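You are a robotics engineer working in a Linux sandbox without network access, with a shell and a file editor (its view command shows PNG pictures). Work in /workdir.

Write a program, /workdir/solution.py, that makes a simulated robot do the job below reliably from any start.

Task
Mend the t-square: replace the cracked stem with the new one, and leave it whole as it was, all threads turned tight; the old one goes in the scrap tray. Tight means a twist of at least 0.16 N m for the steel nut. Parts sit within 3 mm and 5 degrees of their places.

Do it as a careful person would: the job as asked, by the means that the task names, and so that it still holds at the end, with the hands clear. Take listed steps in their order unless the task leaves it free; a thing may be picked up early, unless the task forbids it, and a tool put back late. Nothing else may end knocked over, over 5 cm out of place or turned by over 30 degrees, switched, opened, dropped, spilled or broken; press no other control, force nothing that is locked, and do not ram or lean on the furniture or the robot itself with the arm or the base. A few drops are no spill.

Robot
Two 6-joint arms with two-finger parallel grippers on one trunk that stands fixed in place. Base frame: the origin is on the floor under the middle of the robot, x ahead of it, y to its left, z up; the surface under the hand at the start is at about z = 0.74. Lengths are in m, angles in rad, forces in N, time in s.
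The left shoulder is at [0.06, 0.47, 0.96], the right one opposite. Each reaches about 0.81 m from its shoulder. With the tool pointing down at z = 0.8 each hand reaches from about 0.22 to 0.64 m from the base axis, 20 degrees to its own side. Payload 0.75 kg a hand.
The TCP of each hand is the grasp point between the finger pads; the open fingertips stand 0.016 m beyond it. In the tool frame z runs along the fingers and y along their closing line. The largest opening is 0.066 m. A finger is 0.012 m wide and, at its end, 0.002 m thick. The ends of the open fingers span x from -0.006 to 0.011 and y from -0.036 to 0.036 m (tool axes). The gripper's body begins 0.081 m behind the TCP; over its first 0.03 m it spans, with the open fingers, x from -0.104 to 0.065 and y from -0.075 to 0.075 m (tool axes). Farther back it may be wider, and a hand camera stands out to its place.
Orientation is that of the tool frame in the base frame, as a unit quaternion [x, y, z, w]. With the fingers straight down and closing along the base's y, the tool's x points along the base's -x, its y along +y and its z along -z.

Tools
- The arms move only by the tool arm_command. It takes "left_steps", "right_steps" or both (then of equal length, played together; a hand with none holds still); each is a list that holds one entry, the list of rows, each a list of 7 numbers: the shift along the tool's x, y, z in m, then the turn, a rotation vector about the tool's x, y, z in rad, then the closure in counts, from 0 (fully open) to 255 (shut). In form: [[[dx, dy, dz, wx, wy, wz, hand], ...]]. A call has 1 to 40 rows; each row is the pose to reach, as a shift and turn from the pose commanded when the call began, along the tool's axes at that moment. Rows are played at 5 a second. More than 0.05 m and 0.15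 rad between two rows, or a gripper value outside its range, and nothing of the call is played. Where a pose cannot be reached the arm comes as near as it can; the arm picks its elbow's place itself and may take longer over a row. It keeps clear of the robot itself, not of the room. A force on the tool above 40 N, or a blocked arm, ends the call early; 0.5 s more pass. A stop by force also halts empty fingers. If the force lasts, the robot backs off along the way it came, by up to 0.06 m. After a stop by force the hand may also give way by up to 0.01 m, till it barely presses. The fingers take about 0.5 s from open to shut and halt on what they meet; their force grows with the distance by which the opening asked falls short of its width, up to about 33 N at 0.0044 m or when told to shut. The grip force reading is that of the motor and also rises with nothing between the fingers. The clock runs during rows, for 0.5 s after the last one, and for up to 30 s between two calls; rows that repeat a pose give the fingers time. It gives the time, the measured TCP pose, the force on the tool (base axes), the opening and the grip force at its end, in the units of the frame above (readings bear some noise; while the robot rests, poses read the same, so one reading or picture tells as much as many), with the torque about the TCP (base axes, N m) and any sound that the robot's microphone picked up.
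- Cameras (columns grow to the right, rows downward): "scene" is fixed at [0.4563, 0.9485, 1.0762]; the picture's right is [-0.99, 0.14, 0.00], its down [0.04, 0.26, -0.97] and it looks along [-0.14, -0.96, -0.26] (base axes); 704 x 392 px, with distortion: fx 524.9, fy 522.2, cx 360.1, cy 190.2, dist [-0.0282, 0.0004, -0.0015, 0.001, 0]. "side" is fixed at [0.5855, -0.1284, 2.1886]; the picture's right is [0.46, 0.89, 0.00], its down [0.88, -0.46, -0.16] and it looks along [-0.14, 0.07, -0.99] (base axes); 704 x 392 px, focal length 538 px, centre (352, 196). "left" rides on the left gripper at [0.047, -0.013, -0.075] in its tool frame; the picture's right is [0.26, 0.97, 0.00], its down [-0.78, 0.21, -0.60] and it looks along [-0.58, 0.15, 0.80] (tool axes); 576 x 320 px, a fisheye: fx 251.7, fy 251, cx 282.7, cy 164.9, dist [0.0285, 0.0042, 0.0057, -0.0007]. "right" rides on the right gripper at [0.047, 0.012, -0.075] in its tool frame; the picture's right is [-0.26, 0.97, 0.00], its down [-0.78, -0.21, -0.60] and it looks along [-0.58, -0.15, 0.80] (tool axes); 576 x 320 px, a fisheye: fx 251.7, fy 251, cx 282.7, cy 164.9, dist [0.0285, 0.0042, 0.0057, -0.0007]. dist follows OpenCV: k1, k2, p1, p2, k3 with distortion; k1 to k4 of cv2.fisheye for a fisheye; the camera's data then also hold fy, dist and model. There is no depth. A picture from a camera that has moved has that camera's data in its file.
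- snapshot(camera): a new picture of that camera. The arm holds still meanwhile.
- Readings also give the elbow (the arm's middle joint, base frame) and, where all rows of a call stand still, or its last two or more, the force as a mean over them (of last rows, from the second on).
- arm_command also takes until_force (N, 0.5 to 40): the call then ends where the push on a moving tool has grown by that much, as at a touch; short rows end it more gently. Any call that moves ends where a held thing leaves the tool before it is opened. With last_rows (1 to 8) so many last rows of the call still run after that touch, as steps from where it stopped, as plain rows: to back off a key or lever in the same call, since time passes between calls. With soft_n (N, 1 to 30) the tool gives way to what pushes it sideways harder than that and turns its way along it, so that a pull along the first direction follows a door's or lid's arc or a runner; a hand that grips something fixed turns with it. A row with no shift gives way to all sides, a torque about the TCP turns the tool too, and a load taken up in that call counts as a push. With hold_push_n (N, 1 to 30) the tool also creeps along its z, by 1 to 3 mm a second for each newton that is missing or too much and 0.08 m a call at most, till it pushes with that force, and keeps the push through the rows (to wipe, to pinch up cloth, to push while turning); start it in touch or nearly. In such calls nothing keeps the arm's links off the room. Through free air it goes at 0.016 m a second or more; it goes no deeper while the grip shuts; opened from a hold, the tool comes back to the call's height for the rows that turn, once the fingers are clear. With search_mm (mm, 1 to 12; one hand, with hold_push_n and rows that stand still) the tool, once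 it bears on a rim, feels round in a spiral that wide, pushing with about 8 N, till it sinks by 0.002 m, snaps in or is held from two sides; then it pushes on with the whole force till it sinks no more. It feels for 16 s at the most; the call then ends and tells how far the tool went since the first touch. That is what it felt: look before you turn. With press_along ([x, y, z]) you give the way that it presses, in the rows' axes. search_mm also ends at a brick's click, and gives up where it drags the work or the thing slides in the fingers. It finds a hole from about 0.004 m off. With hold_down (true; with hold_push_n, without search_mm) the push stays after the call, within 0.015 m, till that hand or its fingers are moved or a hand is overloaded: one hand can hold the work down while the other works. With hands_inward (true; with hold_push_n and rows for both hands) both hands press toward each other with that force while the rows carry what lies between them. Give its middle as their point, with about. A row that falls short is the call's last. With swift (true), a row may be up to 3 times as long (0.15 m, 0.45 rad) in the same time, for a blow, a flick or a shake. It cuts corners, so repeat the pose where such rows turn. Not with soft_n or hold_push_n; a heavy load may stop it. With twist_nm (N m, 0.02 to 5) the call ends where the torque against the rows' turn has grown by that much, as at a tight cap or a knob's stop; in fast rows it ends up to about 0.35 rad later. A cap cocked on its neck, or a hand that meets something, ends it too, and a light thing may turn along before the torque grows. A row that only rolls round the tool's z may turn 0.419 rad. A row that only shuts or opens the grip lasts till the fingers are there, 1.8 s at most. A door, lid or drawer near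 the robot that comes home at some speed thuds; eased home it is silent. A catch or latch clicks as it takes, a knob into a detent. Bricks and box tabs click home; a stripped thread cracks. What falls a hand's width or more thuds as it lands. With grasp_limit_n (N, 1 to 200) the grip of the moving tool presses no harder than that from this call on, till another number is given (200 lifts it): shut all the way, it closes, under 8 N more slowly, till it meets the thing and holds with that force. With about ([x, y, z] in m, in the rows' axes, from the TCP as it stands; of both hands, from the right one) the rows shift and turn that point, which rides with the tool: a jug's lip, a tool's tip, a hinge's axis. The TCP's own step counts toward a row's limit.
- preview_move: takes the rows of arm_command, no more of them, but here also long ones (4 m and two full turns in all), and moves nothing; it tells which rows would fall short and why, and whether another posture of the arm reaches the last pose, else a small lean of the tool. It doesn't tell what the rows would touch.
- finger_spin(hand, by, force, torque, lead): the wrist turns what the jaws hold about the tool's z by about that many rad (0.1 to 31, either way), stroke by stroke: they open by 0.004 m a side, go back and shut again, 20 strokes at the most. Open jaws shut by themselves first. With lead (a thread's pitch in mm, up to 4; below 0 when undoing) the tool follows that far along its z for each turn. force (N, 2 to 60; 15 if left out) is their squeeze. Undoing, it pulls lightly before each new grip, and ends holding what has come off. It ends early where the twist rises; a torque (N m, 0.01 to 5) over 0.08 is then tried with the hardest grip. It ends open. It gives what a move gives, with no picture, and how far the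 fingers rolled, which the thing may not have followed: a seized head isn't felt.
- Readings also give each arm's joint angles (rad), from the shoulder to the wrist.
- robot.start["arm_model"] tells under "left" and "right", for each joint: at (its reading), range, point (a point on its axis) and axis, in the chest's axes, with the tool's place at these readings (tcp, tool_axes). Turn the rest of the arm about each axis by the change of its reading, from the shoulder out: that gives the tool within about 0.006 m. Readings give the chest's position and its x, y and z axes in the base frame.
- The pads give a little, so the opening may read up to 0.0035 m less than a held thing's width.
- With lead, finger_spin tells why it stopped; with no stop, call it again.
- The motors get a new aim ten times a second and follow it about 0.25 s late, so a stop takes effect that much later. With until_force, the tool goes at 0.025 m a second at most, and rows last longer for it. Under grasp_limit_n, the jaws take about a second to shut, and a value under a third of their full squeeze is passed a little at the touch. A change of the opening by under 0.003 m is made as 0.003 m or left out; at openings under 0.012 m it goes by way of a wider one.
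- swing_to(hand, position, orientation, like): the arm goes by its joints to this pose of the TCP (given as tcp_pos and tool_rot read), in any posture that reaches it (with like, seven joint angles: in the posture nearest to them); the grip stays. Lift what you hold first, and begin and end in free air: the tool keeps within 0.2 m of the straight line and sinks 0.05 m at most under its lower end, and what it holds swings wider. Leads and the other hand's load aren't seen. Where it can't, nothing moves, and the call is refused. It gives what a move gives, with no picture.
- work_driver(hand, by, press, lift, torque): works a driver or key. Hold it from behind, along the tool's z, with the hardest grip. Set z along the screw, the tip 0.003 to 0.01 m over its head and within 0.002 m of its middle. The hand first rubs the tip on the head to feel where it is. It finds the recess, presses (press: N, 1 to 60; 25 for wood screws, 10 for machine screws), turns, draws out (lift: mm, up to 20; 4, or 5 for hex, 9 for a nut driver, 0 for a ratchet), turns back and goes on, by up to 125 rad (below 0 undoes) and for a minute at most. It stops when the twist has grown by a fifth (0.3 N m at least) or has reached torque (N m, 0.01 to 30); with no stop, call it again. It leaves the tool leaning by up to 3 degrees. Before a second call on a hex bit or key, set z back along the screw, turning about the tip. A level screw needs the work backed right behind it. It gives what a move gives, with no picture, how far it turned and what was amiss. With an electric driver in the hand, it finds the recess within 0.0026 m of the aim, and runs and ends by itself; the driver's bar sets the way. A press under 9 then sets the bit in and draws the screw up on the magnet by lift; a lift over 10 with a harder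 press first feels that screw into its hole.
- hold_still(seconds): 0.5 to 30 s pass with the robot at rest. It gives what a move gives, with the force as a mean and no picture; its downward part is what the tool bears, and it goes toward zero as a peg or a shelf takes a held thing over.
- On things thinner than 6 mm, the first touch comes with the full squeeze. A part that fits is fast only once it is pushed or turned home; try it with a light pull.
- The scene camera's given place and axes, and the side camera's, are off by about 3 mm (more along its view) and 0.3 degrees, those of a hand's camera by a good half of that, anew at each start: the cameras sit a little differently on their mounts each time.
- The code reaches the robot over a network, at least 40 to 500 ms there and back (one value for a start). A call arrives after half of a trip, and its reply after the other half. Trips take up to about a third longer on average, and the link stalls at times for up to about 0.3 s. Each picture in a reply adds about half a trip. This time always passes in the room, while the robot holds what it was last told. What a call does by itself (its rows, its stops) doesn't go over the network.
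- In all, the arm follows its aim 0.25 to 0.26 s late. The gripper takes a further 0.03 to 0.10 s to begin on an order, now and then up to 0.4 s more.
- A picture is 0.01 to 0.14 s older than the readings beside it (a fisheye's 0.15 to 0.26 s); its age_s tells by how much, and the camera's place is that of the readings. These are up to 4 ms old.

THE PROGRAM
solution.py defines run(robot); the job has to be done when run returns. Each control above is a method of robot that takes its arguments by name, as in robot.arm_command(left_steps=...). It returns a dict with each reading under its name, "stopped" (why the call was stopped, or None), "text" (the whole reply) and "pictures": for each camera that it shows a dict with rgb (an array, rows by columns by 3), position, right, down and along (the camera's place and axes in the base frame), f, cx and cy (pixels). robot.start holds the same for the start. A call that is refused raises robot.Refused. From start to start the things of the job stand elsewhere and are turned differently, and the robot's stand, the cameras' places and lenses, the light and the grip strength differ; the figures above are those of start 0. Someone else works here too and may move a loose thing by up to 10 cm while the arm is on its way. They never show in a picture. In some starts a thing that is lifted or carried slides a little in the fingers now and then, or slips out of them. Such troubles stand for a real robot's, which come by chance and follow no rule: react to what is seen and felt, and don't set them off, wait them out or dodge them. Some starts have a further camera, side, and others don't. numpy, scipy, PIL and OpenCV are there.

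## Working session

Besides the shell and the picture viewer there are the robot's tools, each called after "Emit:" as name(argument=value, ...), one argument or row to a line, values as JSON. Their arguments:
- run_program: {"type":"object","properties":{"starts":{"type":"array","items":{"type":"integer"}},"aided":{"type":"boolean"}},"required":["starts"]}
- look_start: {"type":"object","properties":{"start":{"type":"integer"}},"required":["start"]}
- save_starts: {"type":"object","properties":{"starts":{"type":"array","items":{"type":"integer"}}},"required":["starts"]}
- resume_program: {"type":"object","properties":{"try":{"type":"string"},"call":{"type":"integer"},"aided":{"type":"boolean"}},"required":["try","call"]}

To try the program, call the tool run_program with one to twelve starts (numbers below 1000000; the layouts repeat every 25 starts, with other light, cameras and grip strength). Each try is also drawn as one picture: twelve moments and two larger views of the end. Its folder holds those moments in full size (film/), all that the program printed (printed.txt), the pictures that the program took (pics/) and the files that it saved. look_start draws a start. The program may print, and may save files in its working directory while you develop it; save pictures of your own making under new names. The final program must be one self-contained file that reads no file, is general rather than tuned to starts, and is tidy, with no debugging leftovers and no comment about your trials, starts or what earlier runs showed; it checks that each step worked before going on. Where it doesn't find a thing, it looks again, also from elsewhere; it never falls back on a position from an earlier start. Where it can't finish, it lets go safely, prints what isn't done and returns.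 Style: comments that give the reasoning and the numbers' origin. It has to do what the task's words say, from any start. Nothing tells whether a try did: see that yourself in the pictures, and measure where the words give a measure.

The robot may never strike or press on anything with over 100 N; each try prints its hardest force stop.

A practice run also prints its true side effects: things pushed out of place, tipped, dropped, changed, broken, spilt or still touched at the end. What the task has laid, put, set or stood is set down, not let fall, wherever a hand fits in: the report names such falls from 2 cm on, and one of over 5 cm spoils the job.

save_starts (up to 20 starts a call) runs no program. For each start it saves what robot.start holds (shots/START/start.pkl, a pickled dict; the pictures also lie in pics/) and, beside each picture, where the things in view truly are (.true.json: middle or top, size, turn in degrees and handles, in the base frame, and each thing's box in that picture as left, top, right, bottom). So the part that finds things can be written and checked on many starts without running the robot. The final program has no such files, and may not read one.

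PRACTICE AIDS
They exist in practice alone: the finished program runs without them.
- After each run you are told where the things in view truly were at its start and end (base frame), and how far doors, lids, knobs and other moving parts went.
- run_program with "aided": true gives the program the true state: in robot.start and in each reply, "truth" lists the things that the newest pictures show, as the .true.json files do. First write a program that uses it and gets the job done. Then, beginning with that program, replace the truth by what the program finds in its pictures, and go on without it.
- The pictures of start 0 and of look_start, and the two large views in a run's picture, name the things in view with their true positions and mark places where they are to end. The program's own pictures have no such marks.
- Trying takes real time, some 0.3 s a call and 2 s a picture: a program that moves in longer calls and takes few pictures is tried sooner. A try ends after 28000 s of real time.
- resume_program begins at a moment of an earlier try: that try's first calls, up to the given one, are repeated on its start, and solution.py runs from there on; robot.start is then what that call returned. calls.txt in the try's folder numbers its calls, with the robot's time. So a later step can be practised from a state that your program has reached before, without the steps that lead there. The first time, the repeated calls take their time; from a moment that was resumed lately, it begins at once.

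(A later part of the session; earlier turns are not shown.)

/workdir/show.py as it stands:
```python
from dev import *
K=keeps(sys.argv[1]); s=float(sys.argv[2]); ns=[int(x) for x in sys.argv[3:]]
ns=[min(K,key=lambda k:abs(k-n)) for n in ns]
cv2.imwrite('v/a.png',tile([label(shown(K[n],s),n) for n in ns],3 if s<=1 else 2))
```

```bash
cd /workdir && grep -v "look " runs/042_start211/notes.txt | cut -c1-170 | awk -F'[][]' '$2>=370' | head -60; python3 show.py 042_start211 1 395 400 410 420 440 470
```

```text
[370] see new stem 0.90 0.90 0.10 e0.68 252 [ 0.02 -0.02  0.02] [0.05 0.03 0.01]
[370]    over studs [0.33 0.87 7.03] [ 0.38  0.09 -0.12] [2.3, -1.8, -1.3]
[372] see new stem 0.86 0.86 0.14 e0.62 235 [-0.03  0.04  0.08] [-0.11  0.07 -0.02]
[372]    over studs [ 0.52 -0.18  0.35] [-0.2   0.19 -0.16] [-4.7, 3.3, 2.6]
[374] see new stem 0.87 0.87 0.13 e0.65 241 [-0.03  0.01  0.74] [-0.01  0.84  0.02]
[374]    over studs [-0.99 -0.48  0.14] [-0.44  1.36  0.47] [-4.3, 2.7, 0.0]
[376] see new stem 0.89 0.89 0.11 e0.70 222 [-0.02 -0.03  0.07] [0.08 0.04 0.01]
[376]    over studs [-0.12 -0.07  8.87] [-0.19  1.15 -0.03] [2.9, -0.5, -3.1]
[380] see new stem 0.92 0.92 0.08 e0.82 98 [-0.11  0.03 -0.03] [ 0.01  0.4  -0.06]
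[380]    over studs [ 0.21 -0.19  5.83] [0.23 0.36 0.  ] [-1.4, 1.3, -1.0]
[382] see new stem 0.89 0.89 0.11 e0.91 40 [ 0.   -0.13  0.49] [0.06 0.64 0.06]
[382]    over studs [-0.19 -0.72  0.48] [-0.01  1.34 -0.05] [-5.5, 4.6, 1.8]
[384] see new stem 1.00 1.00 0.00 e0.80 19 [-0.12 -0.16  0.28] [0.08 0.02 0.25]
[384]    over studs [-2.25 -0.71 -0.84] [-0.08  1.7   0.37] [-4.2, 4.6, 1.0]
[386] see new stem 0.00 0.00 0.00 e0.00 0 [0. 0. 0.] [ 0. -0.  0.]
[386]    over studs [-1.38 -0.47 -1.17] [-0.01  1.4   0.13] [-0.9, 1.1, 2.5]
[388] see new stem 0.00 0.00 0.00 e0.00 0 [0. 0. 0.] [0. 0. 0.]
[388]    over studs [-0.07 -0.06  7.42] [0.04 1.06 0.05] [2.8, -2.5, -3.5]
[392] see new stem 0.00 0.00 0.00 e0.00 0 [0. 0. 0.] [-0.  0. -0.]
[392]    over studs [0.06 0.31 4.54] [-0.1  -0.02 -0.08] [-4.1, 2.4, -2.0]
[394] see new stem 0.00 0.00 0.00 e0.00 0 [0. 0. 0.] [-0.  0.  0.]
[394]    over studs [ 0.55  0.13 -0.84] [-0.37 -0.01 -0.06] [-4.2, 3.3, 2.6]
[396] see new stem 0.00 0.00 0.00 e0.00 0 [0. 0. 0.] [0. 0. 0.]
[396]    over studs [-2.06  0.18 -4.06] [-0.62  0.57  0.52] [-2.7, 1.6, 0.5]
[397] lowering t=564.5 tcp [49.2  1.5 60.3] tilt [16.3 -0.6] j6 -0.94 w 0.0432 F [-9.4, 8.8, 10.2] Mz -0.05 g 23.4  
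[399] see new stem 0.00 0.00 0.00 e0.00 0 [0. 0. 0.] [-0. -0. -0.]
[399]    over studs [-2.57 -0.95 -9.63] [-0.95  0.64 -0.18] [-1.9, 3.6, -1.1]
[399] STIR new stem 18.573708808643755 13.371596744545268 [-1.9, 3.6, -1.1] []
[399] lowering t=570.3 tcp [47.4 -0.9 54.6] tilt [15.8 -1.3] j6 -0.95 w 0.0432 F [-1.9, 3.6, -1.1] Mz -0.05 g 23.7  
[400] lowering t=572.9 tcp [49.   1.1 48.7] tilt [16.1 -0.8] j6 -0.94 w 0.0432 F [-3.6, 4.2, 4.2] Mz 0.0 g 23.9  
[401] lowering t=574.1 tcp [49.1  1.4 48.5] tilt [16.2 -0.7] j6 -0.95 w 0.0432 F [-8.0, 9.5, 10.3] Mz -0.09 g 23.9  
[403] see new stem 0.00 0.00 0.00 e0.00 0 [0. 0. 0.] [ 0.  0. -0.]
[403]    over studs [ -0.01  -1.06 -21.5 ] [-1.12  0.7  -0.1 ] [2.4, -0.5, 1.5]
[403] STIR new stem 6.889803722854439 1.5043374397856433 [2.4, -0.5, 1.5] []
[403] lowering t=579.8 tcp [49.9 -0.9 42.7] tilt [15.7 -1.4] j6 -0.95 w 0.0432 F [2.4, -0.5, 1.5] Mz -0.06 g 23.9  
[404] lowering t=582.1 tcp [50.4  1.2 42.3] tilt [16.1 -0.8] j6 -0.95 w 0.0432 F [3.5, -1.8, -0.8] Mz 0.0 g 24.1  
[405] see new stem 0.00 0.00 0.00 e0.00 0 [0. 0. 0.] [ 0.  0. -0.]
[405]    over studs [  0.44   0.55 -22.4 ] [-0.62  0.33  0.33] [3.5, -1.8, -0.8]
[408] see new stem 0.92 0.91 0.08 e0.76 265 [-0.24  1.18  0.15] [ 0.17 -0.14  0.04]
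[408] confirm new stem [-0.24  1.18  0.15]
[408] checkpoint s5
[412] see clamp strip 0.75 0.50 0.00 e0.74 75 [-0.82  0.9  -1.44] [-0.19 -0.   -0.08]
[414] see clamp strip 0.71 0.45 0.00 e0.70 66 [-0.07  0.92 -0.6 ] [-0.08  0.    0.09]
[416] at clamp strip t=601.2 tcp [ 0.3  2.6 19.3] tilt [-0.   0.2] j6 2.50 w 0.0391 F [-1.2, 0.9, -0.2] Mz 0.04 g 0.2  
[419] see clamp strip 0.93 0.81 0.00 e0.92 84 [-0.22 -0.47 -0.73] [-0.23  0.25 -0.32]
[421] see clamp strip 0.94 0.86 0.02 e0.93 87 [ 0.04 -0.28 -0.  ] [ 0.41  0.05 -0.25]
[421]    over studs [ 2.99 -3.17 12.45] [ 0.8  -0.24 -0.31] [-6.8, 4.8, -0.3]
[425] see clamp strip 0.93 0.90 0.05 e0.93 94 [0.07 0.04 0.28] [-0.36 -0.08 -0.05]
[425]    over studs [ 0.03 -0.55  5.67] [-0.51  0.09 -0.11] [0.4, -0.6, -0.7]
[427] see clamp strip 0.89 0.88 0.10 e0.89 91 [-0.    0.12  0.08] [ 0.23 -0.04  0.04]
[427]    over studs [-0.38 -1.07 -3.59] [-0.56  0.34 -0.04] [-4.4, 4.6, 0.3]
[428] lowering t=616.9 tcp [ 0.3  3.2 61.7] tilt [-0.1 -0.2] j6 0.74 w 0.0231 F [-0.7, -0.2, 3.4] Mz -0.07 g 23.8  
[429] lowering t=618.1 tcp [ 0.3  3.  56.2] tilt [ 0.1 -0.1] j6 0.74 w 0.0231 F [-0.7, 0.6, 3.7] Mz -0.06 g 23.9  
[430] lowering t=619.2 tcp [-0.   2.9 53.5] tilt [ 0.1 -0.1] j6 0.74 w 0.0231 F [0.4, 0.2, 1.9] Mz -0.06 g 24.2  
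[431] see clamp strip 0.87 0.80 0.08 e0.86 68 [-0.03 -0.26 -0.11] [-0.58  0.13 -0.05]
[431]    over studs [ -0.    -0.14 -17.5 ] [-0.72  0.23 -0.44] [0.4, 0.2, 1.9]
[434] see clamp strip 0.87 0.81 0.08 e0.88 79 [ 0.13 -0.06 -1.72] [ 0.13 -0.09  0.04]
[434] confirm clamp strip [ 0.13 -0.06 -1.72]
[434] checkpoint s6
[437] see first nut 1.00 1.00 0.00 e0.99 70 [ 0.7   0.49 -0.1 ] [-0.01  0.01  0.06]
```

View /workdir/v/a.png

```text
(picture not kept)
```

```bash
cd /workdir && cat fuzz.py fuzz2.py | cut -c1-220; cat drops.py | head -30 | cut -c1-200
```

```text
from dry import *
import collections
class Fz(Dry):
    def find_part(s,part,near):
        # a nut let go on its side ends flat, one way up or the other
        T=s.where(part); mid=apply(T,NUT.middle); R=np.eye(3) if T[2,2]>0 else turn((np.pi,0,0))
        T=pose(mid,R)@pose(-NUT.middle); part.place=raised(T,-s.gaps(part,T).min()); part.lost=False; part.flat=True; s.info.append('F'); return True
    def shove(s,p,w): s.info.append('SHOVE'); raise StopIteration
def scene(s,rng):
    tr=truth(s)
    if len(tr)<3: tr={**truth(1),**tr}
    r=Fake(s); j=Fz(r,tr)
    with contextlib.redirect_stdout(io.StringIO()):
        j.survey(); j.bring_jig_near()
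    return r,j
def drop(j,nut,rng):
    nut.holder=None; nut.on_studs=False; nut.sure=False; nut.undone=.007; nut.missed=0; nut.lost=False
    while True:
        kind=rng.choice(['edge','up','down']); R=turn(UP*rng.uniform(0,6.28))@turn(({'edge':np.pi/2,'up':0,'down':np.pi}[kind],0,0))
        xy=rng.normal(0,.05,2)+[.02,0]; T=j.where(j.jig)@pose((*xy,.1),R)@pose(-NUT.middle)
        g=j.gaps(nut,T)+0; skin=apply(T,NUT.skin); h=j.height_at(skin,[nut])[0]
        if np.ptp(h)<MM and T[0,3]>.32: break
    nut.place=raised(T,-g.min()); nut.flat=kind!='edge'; return kind,np.round(xy*1e3),round(h[0]*1e3)
if __name__=='__main__':
  import copy
  tally=collections.Counter()
  for s in range(int(sys.argv[1]),int(sys.argv[2])):
    rng=np.random.default_rng(s); r,j=scene(s,rng)
    j.old.holder,j.old.place=j.tray,pose((-.134,0,.004)); j.new.holder,j.new.place=j.jig,j.new.home
    j.nuts[1].place=pose((.1,.06,.014))
    for k in range(int(sys.argv[3])):
        j.info=[]; j.arcs=[]; nut=j.nuts[0]; d=drop(j,nut,rng); j.tray_pushed=False
        j.travel(j.left,pose((.4,.15,MAT+.1),downward(0))); res='ok'
        try:
            j.take(j.left,nut)
            if -nut.place[2,2]<np.cos(8*DEG): j.put_by(nut); j.take(j.left,nut)
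            j.put_on(j.left,nut,NUT_SEAT+j.THREAD)
        except StopIteration: res='shove'
        except (Setback,r.Refused) as e: res=str(e)[:40]
        tally[d[0],res,bool(j.arcs)]+=1
        if res not in('ok','shove'): print(s,k,d,res,j.info,flush=True)
  for k,v in sorted(tally.items()): print(k,v)
from fuzz import *
for s,ks in ((4,[0]),(5,[2]),(12,[4,8]),(14,[6]),(18,[7]),(22,[1,3]),(23,[2]),(24,[7])):
    rng=np.random.default_rng(s); r,j=scene(s,rng)
    j.old.holder,j.old.place=j.tray,pose((-.134,0,.004)); j.new.holder,j.new.place=j.jig,j.new.home
    j.nuts[1].place=pose((.1,.06,.014))
    for k in range(max(ks)+1):
        nut=j.nuts[0]; d=drop(j,nut,rng)
        if k not in ks: continue
        G=[j.where(nut)@g for g in j.grips(nut)]
        I=np.array([j.intrusion(T,nut) for T in G]); R=np.array([all(j.left.reaches(raised(T,u),.004) for u in(0,.05)) for T in G]); R2=np.array([all(j.right.reaches(raised(T,u),.004) for u in(0,.05)) for T in G])
        print(s,k,d,np.round(j.where(nut)[:2,3],2),'grips',len(G),'reach',R.sum(),'minI %.1f'%(I.min()*1e3),'minI reach %.1f'%(I[R].min()*1e3 if R.any() else -1),'right %.1f'%(I[R2].min()*1e3 if R2.any() else -1))


# ======== drop tests
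RNG=None
COUNT={"first nut":3,"second nut":3,"clamp strip":3,"cracked stem":0,"new stem":0}
_lift=Job.lift
def lift(self,arm,part):
    global RNG
    if RNG is None: RNG=np.random.default_rng(int(abs(SPY.start['left_tcp_pos'][0])*1e4)+int(abs(SPY.start['right_tcp_pos'][1])*1e7)+SEED)
    _lift(self,arm,part)
    if COUNT.get(part.name,0)<=0 or arm is not self.left or -part.place[2,2]<np.cos(26*DEG): return
    COUNT[part.name]-=1
    big=part.shape is STEM
    for _ in range(200):
        r=RNG.choice([0.003,0.012,0.035]) if not big else RNG.choice([0.002,0.01])
        tilt=RNG.normal(0,1,3)*np.array([1,1,.7])*DEG*(RNG.choice([3,15]) if not big else 2)
        T=self.where(self.jig)@pose(np.r_[part.home[:2,3]+RNG.normal(0,r,2),0.066],turn(tilt))
        if part in self.nuts: T=T@flat_pose(0,0,0,yaw_of(self.where(part))-yaw_of(T))
        low=apply(T,part.shape.points)[:,2].min()
        T=raised(T,max(0,MAT+0.06-low))
        if arm.reaches(T@inverse(part.place),0.005) and T[0,3]>0.34 and (T@inverse(part.place))[2,2]<-np.cos(30*DEG): break
    arm.go(T@inverse(part.place))
    arm.jaws(part.width+0.02); arm.jaws(0)
    note('DROP',part.name,(inverse(self.where(self.jig))@T)[:3,3]*1e3,tilt/DEG)
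    raise Setback('dropped on purpose')
Job.lift=lift
Job.TRIES=14
_regain=Job.regain
def regain(self,item):
    _regain(self,item)
```

```bash
cd /workdir; ls; wc -l parts/*; cat final.sh; cat build.sh
```

```text
aided.py
build.sh
bundle.py
cmds.py
cp.py
dev.py
drops.py
drops2.py
dry.py
dry2.py
e1.py
e2.py
e3.py
e4.py
e5.py
e_base.py
ed.py
err1.py
errmodel.py
exp_base.py
exp_common.py
exp_tq.py
final.sh
fing.py
fingers0.py
fs.py
fs2.py
fs3.py
fuzz.py
fuzz2.py
gentle.py
geo1.py
geo2.py
harness.py
head.py
kin0.py
lag.py
lag2.py
lag3.py
lay.py
lay2.py
lg.py
mont.py
moves.py
mt.py
o1.txt
o2.txt
p.py
p1.py
p2.py
p3.py
parts
parts_v1
parts_v10
parts_v2
parts_v3
parts_v4
parts_v5
parts_v6
parts_v7
parts_v8
parts_v9
pics
raw.py
reach.py
replay.py
res.py
ret.py
retain.py
runs
shots
show.py
slips.py
solution.py
start0
summ.py
t_b.py
t_board.py
t_board2.py
t_board3.py
t_crop.py
t_dbg.py
t_dbg2.py
t_dbg3.py
t_fall.py
t_far.py
t_free.py
t_h0.py
t_h1.py
t_h2.py
t_h3.py
t_h4.py
t_h5.py
t_hue.py
t_long.py
t_long2.py
t_long3.py
t_long4.py
t_long5.py
t_nut.py
t_nut2.py
t_nut3.py
t_push.py
t_set.py
t_spot.py
t_strip.py
t_tray.py
t_weak.py
t_weak2.py
tips.py
tri.py
unused.py
v
wedge.py
yaw.py
   143 parts/10_geometry.py
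   151 parts/20_models.py
   237 parts/30_fit.py
   114 parts/35_find.py
   360 parts/40_arm.py
    97 parts/50_world.py
   341 parts/60_eyes.py
   512 parts/70_hands.py
   459 parts/80_job.py
  2414 total
#!/bin/bash
cd /workdir; cat parts/*.py | grep -v '# DEV$' > ${1:-solution.py}; python3 -c "import ast;ast.parse(open('${1:-solution.py}').read())"
#!/bin/bash
cd /workdir; cat parts/*.py "$@" > solution.py; python3 -c "import ast;ast.parse(open('solution.py').read())"
```

```bash
cd /workdir; cat parts/70_hands.py
```

```text
# ---------------------------------------------------------------- finding, taking and setting down

def pinch(point, facing, lean, depth):
    """The tool with its pads at a point and its tips `depth` beyond, leaning back from `facing`."""
    axes = turn(UP * facing) @ turn((0, -lean, 0)) @ downward(0)
    return pose(point, axes) @ pose((-3 * MM, 0, depth - TIP))  # the tip's middle is 3 mm off the TCP


def shank_grip(along, facing, lean):
    """Across a stem's shank (mm from its holes, degrees of lean), the tips 2 mm past its underside."""
    return pinch((along * MM, 0, STEM_HEIGHT / 2), facing, lean * DEG, 5.5 * MM)


class Hands(Bench):
    """The moves that every step is made of."""

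    CLEAR = 0.09  # with the TCP this high over the mat, the fingertips pass over everything
    ROOM = 0.015  # the jaws open this much wider than a part
    NUT_GRIP = TIP + 4.5 * MM  # height of the TCP over a nut: the pads cover its knurled ring
    SPARE = 0.008  # reach kept in hand for what a closer look may change

    tray_pushed = False

    def travel(self, arm, T):
        """To a pose by way of the clear height."""
        now, level = arm.tool, max(MAT + self.CLEAR, T[2, 3])
        if np.linalg.norm(now[:2, 3] - T[:2, 3]) < 0.008 and abs(wrap(heading(now) - heading(T))) < 0.2:
            return arm.go(T, speed=0.06)
        ways = [raised(now, min(level, MAT + self.CLEAR) - now[2, 3])] if now[2, 3] < MAT + self.CLEAR - 0.005 else []
        arm.go(*ways, raised(T, level - T[2, 3]), T)

    def check(self, arm, *things):
        """Takes a picture and makes sure by it that things are where they were."""
        view = self.snap(arm)
        for thing in things:
            if thing is self.tray:  # its thin walls look alike, so it is never taken as well known
                self.map.loosen(thing, 5 * MM, 1.5 * DEG)
            # Without its stem, the grey board stands out too little from the mat to be missed.
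            if not self.look(view, thing) and (thing is not self.board or self.new.sure):
                thing.known = False
                raise Setback(f"the {thing.name} is not where it was")
        return view

    # ---- searching

    def look_out(self, points, height, turned=0.0):
        """Takes the nearer hand to see some points from a height over them; None if it cannot."""
        point = np.mean(points, 0)
        # A held stem fills most of its hand's picture, so then the other hand has to look.
        arm, other = sorted((self.left, self.right), key=lambda arm: (
            any(part.shape is STEM for part in self.held_by(arm)), (arm is self.left) != (point[1] > -0.1)))
        bearing = arm.bearing(pose(point))
        R = downward(bearing / 2 + turned)
        # The camera is 75 mm over the TCP and 47 mm behind it. Its view begins straight below it
        # and is free of the fingers from about 8 to 25 degrees ahead of that.
        behind = unit(R[:, 0] * [1, 1, 0])
        middle, near = np.tan(np.array([20, 8]) * DEG) * (height + 0.075) - 0.047
        upright = pose(UP * height + behind * max(middle, near + ((points - point) @ behind).max()), R)
        # What lies too far out is seen with the hand leaning back.
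        for lean in np.arange(0, 56, 5) * DEG:
            T = pose(point, turn(-lean * turn(UP * bearing)[:, 1])) @ upright
            # The hand stays clear of the trunk, of what stands at the table's ends and of the other's side.
            T[:2, 3] = max(T[0, 3], 0.24), np.clip(T[1, 3], -0.48, 0.48)
            if arm.reaches(T, 0.015) and np.sign(arm.chain.shoulder[1]) * T[1, 3] > -0.14:
                if np.linalg.norm((T - other.tool)[:2, 3]) < 0.25 or self.held_by(other):
                    self.stand_by(other)
                self.travel(arm, T)
                if not self.held_by(arm) and arm.closure:
                    arm.jaws(OPENING)
                return self.snap(arm)
        # From the far side it takes a longer sight.
        return self.look_out(points, height + 0.06, turned) if self.held_by(other) and height < 0.35 else None

    def stand_by(self, arm):
        """Takes a hand out of the other's way, to its own side."""
        self.travel(arm, pose((0.34, np.sign(arm.chain.shoulder[1]) * 0.3, MAT + 0.2), downward(0)))

    def sweep(self, near, height):
        """Pictures around a point first, then all over the table."""
        around = [near + 0.08 * np.array([np.cos(a), np.sin(a)]) for a in np.arange(6) * np.pi / 3]
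        table = [np.array([x, y]) for x in np.arange(0.34, 0.7, 1.2 * height) for y in np.arange(-0.45, 0.46, 0.15)]
        points = [near] + around + sorted(table, key=lambda p: np.linalg.norm(p - near))
        return filter(None, (self.look_out([[*point, MAT + 0.02]], height) for point in points))

    def outline(self, item):
        return apply(self.where(item), item.shape.points)

    def find_thing(self, thing, near):
        for view in self.sweep(np.array(near), 0.22):
            if self.spot_thing(view, thing, False):
                # It has to show again in a picture aimed straight at it.
                view = self.look_out(self.outline(thing), 0.19)
                if view and self.spot_thing(view, thing, True):
                    thing.known = True
                    return True
        return False

    def find_part(self, part, near):
        """A part has to show at one place from two sides, the hand's shadow falling differently."""
        height = 0.22 if part.shape is STEM else 0.1  # a nut has to be some 25 pixels wide to be told
        sightings = []
        for view in self.sweep(near, height):
            for turned in (None, 1, -1):
                view = self.look_out(self.outline(part), 0.85 * height, turned) if turned else view
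                if view is None:
                    break
                for thing in self.things:
                    self.look(view, thing)
                merit, middle = self.spot_part(view, part), self.outline(part).mean(0)
                if merit:
                    sightings.append((merit, middle, part.place, part.flat))
                    same = [entry for entry in sightings if np.linalg.norm(entry[1] - middle) < 0.012]
                    if len(same) > 1 and sum(entry[0] for entry in same) > 60:
                        part.place, part.flat = max(same, key=lambda entry: entry[0])[2:]
                        self.regain(part)
                        return True
                elif not turned:
                    break
        return False

    def find(self, item, near=None):
        near = self.outline(item).mean(0)[:2] if near is None else near
        if item.missed > 3 or not (self.find_thing if item in self.things else self.find_part)(item, near):
            item.missed += 1
            if item is self.new.holder is self.board:  # the board looks different if the stem has left it
                self.lose(self.new)
            raise Setback(f"the {item.name} is nowhere to be seen, or cannot be got at")

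    # ---- taking

    @staticmethod
    def holds(arm, part):
        # The pads give, so the opening reads up to 3.5 mm less than the width.
        return -3.5 * MM < arm.opening - part.width < 1.5 * MM

    def see_lying(self, view, part):
        """Corrects the place of a part that lies somewhere, within a leeway of some mm and degrees."""
        if not part.flat:
            shift, angle = 3, 5 if part in self.nuts else 2
        elif part.holder:
            shift, angle = (2, 2, 0.5), (0.3, 0.3, 2)
        else:  # over the bare mat, less is known of the camera's own height and lean
            shift, angle = (2, 2, 1.2), (0.5, 0.5, 2)
        # In the hand's shadow, the dark head stands out too little to be missed.
        if self.see(view, part, leeway(shift, angle, part.shape.points.mean(0))) is False and part is not self.head:
            raise self.lose(part)

    def see_held(self, view, part):
        """Where a held part is in the fingers: it can slide and swivel between the pads."""
        A = carry_over(inverse(part.place) @ pose(UP * 0.012))
        free = spread(np.array([1.5, 0.5, 1.5]) * MM, np.array([1, 3, 0.7]) * DEG)
        if not self.holds(view.arm, part) or self.see(view, part, A @ free @ A.T, (3, 8)) is False:
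            raise Setback(f"the {part.name} has slipped in the fingers")

    def intrusion(self, T, part):
        """How far the hand at T, open around a part, reaches down into other things."""
        # A finger's blade widens from its tip: by 0.43 outward, 0.2 toward the camera and 0.36 away.
        blades = [(x, side * (part.width / 2 / MM + y), 16.7 - max(0, (y - 11) / 0.43, (x - 9) / 0.2, (-3 - x) / 0.36))
                  for x in range(-15, 16, 3) for y in range(-1, 28, 4) for side in (1, -1)]
        body = [(x, y, -71) for x in np.linspace(-104, 65, 12) for y in np.linspace(-75, 75, 11)]  # with 10 mm to spare
        points = apply(T, np.array(blades + body) * MM)
        return max(0, (MAT + self.height_at(points, [part])[0] - points[:, 2]).max() + 0.3 * MM)

    def gripping(self, part, grip):
        """The tool's pose for a grip (in the part's axes), kept off what lies beside the part."""
        T = self.where(part) @ grip
        return raised(T, self.intrusion(T, part))

    def nut_grips(self, nut):
        """Across the ring, however the nut lies, with the hand leaning by 45 degrees at most.

        First come the grips from which it can be laid level, then those with the least leans.
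        """
        T, grips = self.where(nut), []
        bearing = self.left.bearing(T)
        for facing in bearing - yaw_of(T) + np.arange(0, 360, 10) * DEG:
            for swivel in np.arange(-165, 166, 15) * DEG:
                grip = (pinch(UP * 8 * MM, facing, swivel, 3.5 * MM) if swivel
                        else pose(UP * self.NUT_GRIP, downward(facing)))
                lean = np.pi - tilt_of(T @ grip)
                if lean < 46 * DEG:
                    cost = 10 * abs(self.overtilt(inverse(grip))) + swivel**2 + 2 * lean**2 + 100 * (lean > 31 * DEG)
                    grips.append((cost + 0.01 * abs(wrap(heading(T @ grip) - bearing)), grip))
        return [grip for _, grip in sorted(grips, key=lambda entry: entry[0])]

    def bar_grips(self, bar):
        """Across the strip or the head, the tips 2.5 mm over its underside.

        Best is its middle, upright, with the wrist least turned at the jig; the rest are for after a fall.
        """
        def lean_of(grip):
            return np.pi - tilt_of(self.where(bar) @ grip)

        straight = self.left.bearing(self.where(self.jig)) - yaw_of(self.where(self.jig))
        facings = sorted((np.pi / 2, -np.pi / 2), key=lambda a: abs(wrap(a - straight)))
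        grips = [pinch((0, along * MM, 2.5 * MM), facing, lean * DEG, 0)
                 for along in (0, 15, -15, 28, -28) for lean in (0, 12, 24, -12, -24) for facing in facings]
        return sorted((grip for grip in grips if lean_of(grip) < 43 * DEG), key=lambda grip: lean_of(grip) > 31 * DEG)

    def head_grips(self):
        """Just behind the head, from where the camera sees both holes, leaning as far as the seat needs."""
        grips = [shank_grip(49, 0, lean) for lean in (8, 13, 18, 23)]
        seat = self.where(self.jig) @ self.old.home
        return [grip for grip in grips[:-1] if self.left.reaches(raised(seat, 0.04) @ grip, 0.012)] + grips[-1:]

    @staticmethod
    def tail_grips():
        """For the right hand. The less it leans back, the farther out it holds, to keep 25 mm from the left one."""
        return [shank_grip(along, np.pi, lean) for along, lean in ((252, 20), (252, 14), (258, 8), (265, 3))]

    def fallen_grips(self, arm, stem, facing, goal):
        """Anywhere along a fallen stem, as long as the hand can then lay it at `goal`."""
        places = (205, 175, 145, 115, 85) if facing else (49, 80, 110, 140, 170, 200)
        grips = [shank_grip(along, facing, lean) for along in places for lean in (8, 18, 0, -10)]
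        return [grip for grip in grips if tilt_of(self.where(stem) @ grip) > 145 * DEG
                and all(arm.reaches(raised(goal @ grip, up), self.SPARE) for up in (0, 0.06, 0.12))]

    def grips(self, part):
        """The left hand's ways to take a part, in the part's axes, the best first."""
        if part.shape is STEM:
            return self.head_grips()
        return self.nut_grips(part) if part in self.nuts else self.bar_grips(part)

    def choose(self, arm, part, grips):
        """The first of some grips that the arm reaches and that leaves the fingers room."""
        for grip in grips:
            T = self.where(part) @ grip
            if (self.intrusion(T, part) < 4.5 * MM
                    and all(arm.reaches(raised(T, up), self.SPARE / 2) for up in (0, 0.05))):
                return grip
        return None

    def shut_on(self, arm, part, press=0.0):
        arm.jaws(0, press)
        if not self.holds(arm, part):
            if arm.opening < part.width / 2 and not isinstance(part.holder, Arm):
                raise self.lose(part)
            raise Setback(f"the fingers did not get hold of the {part.name}")

    def take_over(self, arm, part, grip):
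        """Notes that the part is in the hand. The pads have drawn it to their middle and in line."""
        self.hand_to(part, arm)
        part.missed = 0
        part.place = nudge(step_of(part.place @ grip) * [1, 0, 1, 1, 1, 0]) @ inverse(grip)

    def take(self, arm, part, grips=None):
        """Picks a part up by one of some grips, and lifts it straight till it is above the studs."""
        if part.holder is not arm:
            grip = self.choose(arm, part, self.grips(part) if grips is None else grips)
            if grip is None:
                self.lose(part)
                part.missed += 1
                if part.shape in (NUT, STRIP):
                    self.dislodge(part)
                raise Setback(f"the {arm.side} hand cannot get at the {part.name}")
            self.travel(arm, raised(self.gripping(part, grip), 0.035))
            arm.jaws(part.width + self.ROOM)
            for _ in range(2):  # once from above, once with the fingers around it
                self.see_lying(self.check(arm, part.holder or self.jig), part)
                part.sure = False
                if arm.tool[2, 3] > self.gripping(part, grip)[2, 3] + 0.01:
                    arm.go(self.gripping(part, grip), speed=0.04)
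            arm.settle(self.gripping(part, grip))
            rep(arm, "at " + part.name, self.where(part))  # DEV
            self.shut_on(arm, part)
            self.take_over(arm, part, grip)
        self.lift(arm, part)

    def fingertip(self, point, way):
        """The pose of the shut left hand with its tip at a point, a finger's back facing along `way`."""
        bearing = self.left.bearing(pose(point))
        return pinch(point, bearing + wrap(np.arctan2(way[1], way[0]) + np.pi / 2 - bearing, np.pi), 0, 0)

    def shove(self, point, way):
        arm, T = self.left, self.fingertip(point, way)
        self.travel(arm, raised(T, 0.035))
        arm.jaws(0)
        self.check(arm, self.jig)
        arm.go(T, speed=0.04)
        arm.settle(T)
        arm.go(shifted(T, way), speed=0.025, free=False)
        arm.rise(0.05, speed=0.08)

    def dislodge(self, part):
        """Makes room around a fallen part that the fingers cannot get around.

        A tray close to it is pushed 35 mm away, which still counts as its place. Failing that, the part
        itself is pushed, which also makes it fall flat if it leans or stands on edge.
        """
        tray, outline = self.where(self.tray), self.outline(part)
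        across = apply(inverse(tray), outline)[:, 1]
        if not self.tray_pushed and 0.065 < np.abs(across).min() < 0.1:
            away, self.tray_pushed = -np.sign(across[0]) * tray[:3, 1], True
            self.shove(tray[:3, 3] + 0.055 * away + 0.014 * UP, 0.042 * away)  # from inside, at the far wall
            self.map.move(self.tray, shifted(tray, 0.035 * away))
            return self.map.loosen(self.tray, 8 * MM, 4 * DEG)
        T, middle, pushes = self.where(part), outline.mean(0), []
        yaw = np.arctan2(-T[0, 1], T[1, 1])
        for way, side, _ in turn(UP * (yaw + np.arange(8) * np.pi / 4)[:, None]).transpose(0, 2, 1):
            behind = ((outline - middle) @ way)[np.abs((outline - middle) @ side) < 6 * MM].min()
            tip = np.r_[(middle + (behind - 7 * MM) * way)[:2], outline[:, 2].max() - 6 * MM]
            for length in (0.02, 0.04, 0.07):
                track = np.array([tip + way * x + side * y for x in np.arange(-8 * MM, length + 12 * MM, 2 * MM)
                                  for y in np.arange(-9, 10, 3) * MM])
                tip[2] = max(tip[2], MAT + self.height_at(track)[0].max() + 2 * MM)
                end = flat_pose(*middle + way * length, yaw) @ pose(-part.shape.middle)
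                passed = (shifted(T, way * x) for x in np.linspace(0.01, length, 6))
                hands = (self.fingertip(tip + way * x, way) for x in (0, length))
                if (tip[2] < outline[:, 2].max() - 3 * MM and end[0, 3] > 0.34  # well behind the table's front edge
                        and all(self.gaps(part, place).min() > -3 * MM for place in passed)
                        and all(self.left.reaches(hand, self.SPARE) for hand in hands)):
                    part.place = raised(end, -self.gaps(part, end).min())
                    useless = self.choose(self.left, part, self.grips(part)) is None
                    pushes.append((useless, length, tip.copy(), way * (length + 3 * MM)))
        part.place = T
        if pushes:
            self.shove(*min(pushes, key=lambda push: push[:2])[2:])

    def lift(self, arm, part):
        """Straight up till all of the part is above the studs, also if it turns out to droop."""
        for tries in range(3):
            rise = MAT + STUD_TOP + 0.012 - self.outline(part)[:, 2].min()
            if tries and rise < 0.01:
                break
            if rise > 0.003:
                before = arm.tool
                arm.rise(rise, speed=0.04)
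                # The joints' friction reads as up to 5 N of weight, and no part weighs more than 0.5 N.
                if arm.reply[arm.side + "_force"][2] < -8:
                    arm.go(before, speed=0.04, free=False)
                    arm.jaws(part.width + self.ROOM)
                    self.lose(part)
                    raise Setback(f"the {part.name} does not come away by itself")
            self.see_held(self.check(arm, self.jig) if arm is self.left else self.snap(arm), part)

    # ---- setting down

    def level(self, part, position):
        """A level pose at a position, turned as the part is now."""
        return flat_pose(*position, yaw_of(self.where(part)))

    def overtilt(self, place):
        """By how much a part is tilted in the fingers beyond what a lean of the hand makes up for."""
        swivel = np.arctan2(-place[0, 2], -place[2, 2])
        # The hand's body stands out less on the camera's side, so it can lean farther that way.
        return swivel - np.clip(swivel, -25 * DEG, 45 * DEG)

    def laying(self, part):
        """The tool's pose, over a level spot, that lays the held part there as level as can be."""
        level = about(apply(part.place, part.shape.middle), turn((0, -self.overtilt(part.place), 0))) @ part.place
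        return raised(inverse(level), -apply(inverse(level) @ part.place, part.shape.points)[:, 2].min())

    def free_place(self, arm, part):
        """The nearest spot where the held part can lie flat, with room for the hand around it."""
        def distance(to):
            return self.CELL * cv2.distanceTransform((~to).astype(np.uint8), cv2.DIST_L2, 3)

        height, taken = (a.reshape(self.bare.shape) for a in self.height_at(self.CHART.reshape(-1, 3)))
        unknown = ~self.bare & (height < MM)
        home, laying, spots = self.where(self.jig) @ part.home, self.laying(part), []
        # On the jig's plate a part stays in view of the studs, which is worth a longer way.
        for base, extra in ((PLATE_TOP, 0), (0, 0.06)):
            free = ((distance(taken | (np.abs(height - base) > MM)) > 0.006) & (distance(height > base + MM) > 0.022)
                    & ((distance(unknown) > 0.012) | (base > 0)))
            cells = np.argwhere(free[::2, ::2]) * 2
            for quarter in (0, 1, -1):
                yaw = yaw_of(arm.tool @ inverse(laying)) + quarter * np.pi / 2
                rim = np.rint(apply(flat_pose(0, 0, 0, yaw), part.shape.points[::3])[:, :2] / self.CELL).astype(int)
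                rows, columns = np.clip(cells[:, None] + rim, 0, np.array(free.shape) - 1).T
                for place in self.CHART[tuple(cells[free[rows, columns].all(0)].T)]:
                    cost = np.linalg.norm((place - home[:3, 3])[:2]) + extra + 0.01 * abs(quarter)
                    spots.append((cost, place + UP * base, yaw))
        too_far = np.inf
        for _, place, yaw in sorted(spots, key=lambda entry: entry[0]):
            T, out = flat_pose(*place, yaw), np.linalg.norm((place - arm.chain.shoulder)[:2])
            if out < too_far and self.intrusion(T @ laying, part) < 3 * MM:
                if all(arm.reaches(raised(T @ laying, up), 2 * self.SPARE) for up in (0, 0.06)):
                    return T
                too_far = max(out, 0.55)
        raise Setback(f"there is no free place for the {part.name}")

    def set_aside(self, arm, part):
        """Lays the held part on a free spot. If it cannot be laid level, it has to be found anew."""
        T = self.free_place(arm, part)
        holder = self.jig if T[2, 3] > MAT + MM else None
        spot = inverse(self.where(holder)) @ T

        def at(height):
            return raised(self.where(holder) @ spot @ self.laying(part), height)

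        arm.go(at((arm.tool - at(0))[2, 3]))
        if holder is None:
            self.check(arm, self.tray, self.jig)
        arm.go(at(0.012), speed=0.1)
        self.see_held(self.check(arm, self.jig), part)
        for push in (1.0, 1.5, 2.0, 2.5):
            arm.go(at(-push * MM), speed=0.02, free=push == 1.0)
            if (arm.tool - at(0))[2, 3] < 1.0 * MM:
                break
        rep(arm, "set down", T)  # DEV
        tilted = abs(self.overtilt(part.place)) > 25 * DEG  # a nut rights itself from up to 40 degrees
        self.release(arm, part, holder, spot[2, 3])
        arm.rise(0.035, speed=0.08)
        if tilted:
            self.lose(part)
        else:
            self.see_lying(self.check(arm, self.jig), part)
            part.sure = True

    def lay_down(self, arm, part):
        """Lowers the held part onto a free spot, or else onto whatever is beneath it, and lets go."""
        with suppress(Setback):
            self.travel(arm, raised(self.free_place(arm, part) @ self.laying(part), 0.02))
        with suppress(Setback):
            arm.rise(2 * MM - self.gaps(part, self.where(part)).min(), speed=0.04)
        arm.jaws(part.width + 0.012)
        self.lose(part)

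    def lay_stem(self, arm, stem, thing, place, over):
        """Carries the held stem to a place on a thing, and lets go a little `over` it."""
        def at(height):
            return raised(self.where(thing) @ place, height) @ inverse(stem.place)

        for height, speed in ((0.06, 0.15), (0.035, 0.08), (0.012, 0.05)):
            arm.go(at(height), speed=speed)
            self.see_held(self.check(arm, thing), stem)
        arm.go(at(over), speed=0.02)
        self.release(arm, stem, thing, place[2, 3])
        arm.rise(0.12, speed=0.1)
        self.see_lying(self.check(arm, thing), stem)

    def release(self, arm, part, holder, height):
        """Opens the jaws over a support, at `height` in its holder's axes."""
        arm.jaws(part.width + 0.012)
        self.hand_to(part, holder)
        middle = part.shape.middle
        part.place = flat_pose(*apply(part.place, middle)[:2], height, yaw_of(part.place)) @ pose(-middle * [1, 1, 0])
        part.flat = True

    def put_on(self, arm, part, seat):
        """Feels the held part over the studs, or the head between its blocks, lowers it to a height and lets go.

        A nut is first given half a turn, so that its thread holds it.
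        """
        rim = BLOCK_TOP if part is self.head else STUD_TOP

        def at(height):
            T = self.where(self.jig) @ pose(np.r_[part.home[:2, 3], height])
            return (self.level(part, T[:3, 3]) if part in self.nuts else T) @ inverse(part.place)

        def sunk():
            self.see_held(self.check(arm, self.jig), part)
            S = inverse(self.where(self.jig) @ pose(np.r_[part.home[:2, 3], rim])) @ self.where(part); note("   over studs", S[:3, 3] * 1e3, turn_of(S[:3, :3]) / DEG, arm.reply["left_force"])  # DEV
            return MAT + rim - self.where(part)[2, 3]

        arm.go(at(rim + 0.012))
        for tries in range(8):
            sunk()
            arm.go(at(rim + 4.5 * MM), speed=0.03)
            arm.settle(at(rim + 4.5 * MM), height=2.2 * MM, point=part.place[:3, 3])
            sunk()
            arm.feel_down(at(rim), part.place[:3, 3], 4 * MM)
            depth = sunk()
            if depth < 2 * MM:
                arm.feel_down(at(rim - depth), part.place[:3, 3], 3.5 * MM, stir=(1.6 + 0.2 * tries) * MM)
                depth = sunk()
            if 0.8 * MM < depth < 2 * MM:
                arm.feel_down(at(rim - depth), part.place[:3, 3], 3 * MM)
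                depth = sunk()
            if depth > 2 * MM:
                break
            arm.rise(0.01, speed=0.04)
        else:
            raise Setback(f"the {part.name} did not go into its place")
        before = np.inf
        for tries in range(7):
            height = self.where(part)[2, 3] - MAT
            if height < seat + 1.0 * MM:
                break
            if part in (self.head, self.new) and height > max(seat + 2.5 * MM, before - 0.5 * MM):
                # The head rests on the edge of a block, and slides off it when stirred.
                arm.feel_down(at(height), part.place[:3, 3], 1 * MM, stir=(2.5 + 0.5 * tries) * MM)
                sunk()
                note("STIR", part.name, (height - seat) * 1e3, (self.where(part)[2, 3] - MAT - seat) * 1e3, arm.reply["left_force"], tr("walnut square head"))  # DEV
            else:
                arm.go(at(max(seat - 1.0 * MM, height - 8 * MM)), speed=0.025, free=False)
            before = height
            rep(arm, "lowering", self.where(self.jig))  # DEV
        sunk()
        if part in self.nuts and arm.upright:
            arm.wind(min(arm.rolled + np.pi, STROKE / 2))
        self.release(arm, part, self.jig, seat)
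        part.place, part.on_studs = pose(np.r_[part.home[:2, 3], seat]), True

    def recover(self):
        """After a setback: makes sure what the hands still hold, and lifts them clear."""
        for arm in (self.left, self.right):
            for part in self.held_by(arm):
                arm.jaws(0)
                if not self.holds(arm, part):
                    self.lose(part)
                elif all(thing.known for thing in self.things):
                    part.missed += 1
                    if part.missed > 1:  # a second setback with one grip: it had better be taken anew
                        self.lay_down(arm, part)
            if not self.held_by(arm) and arm.closure == 255:
                arm.jaws(max(arm.opening + 0.012, 0.03))
            rise = MAT + self.CLEAR - arm.tool[2, 3]
            if rise > 0.003:
                arm.rise(rise, speed=0.05)
```

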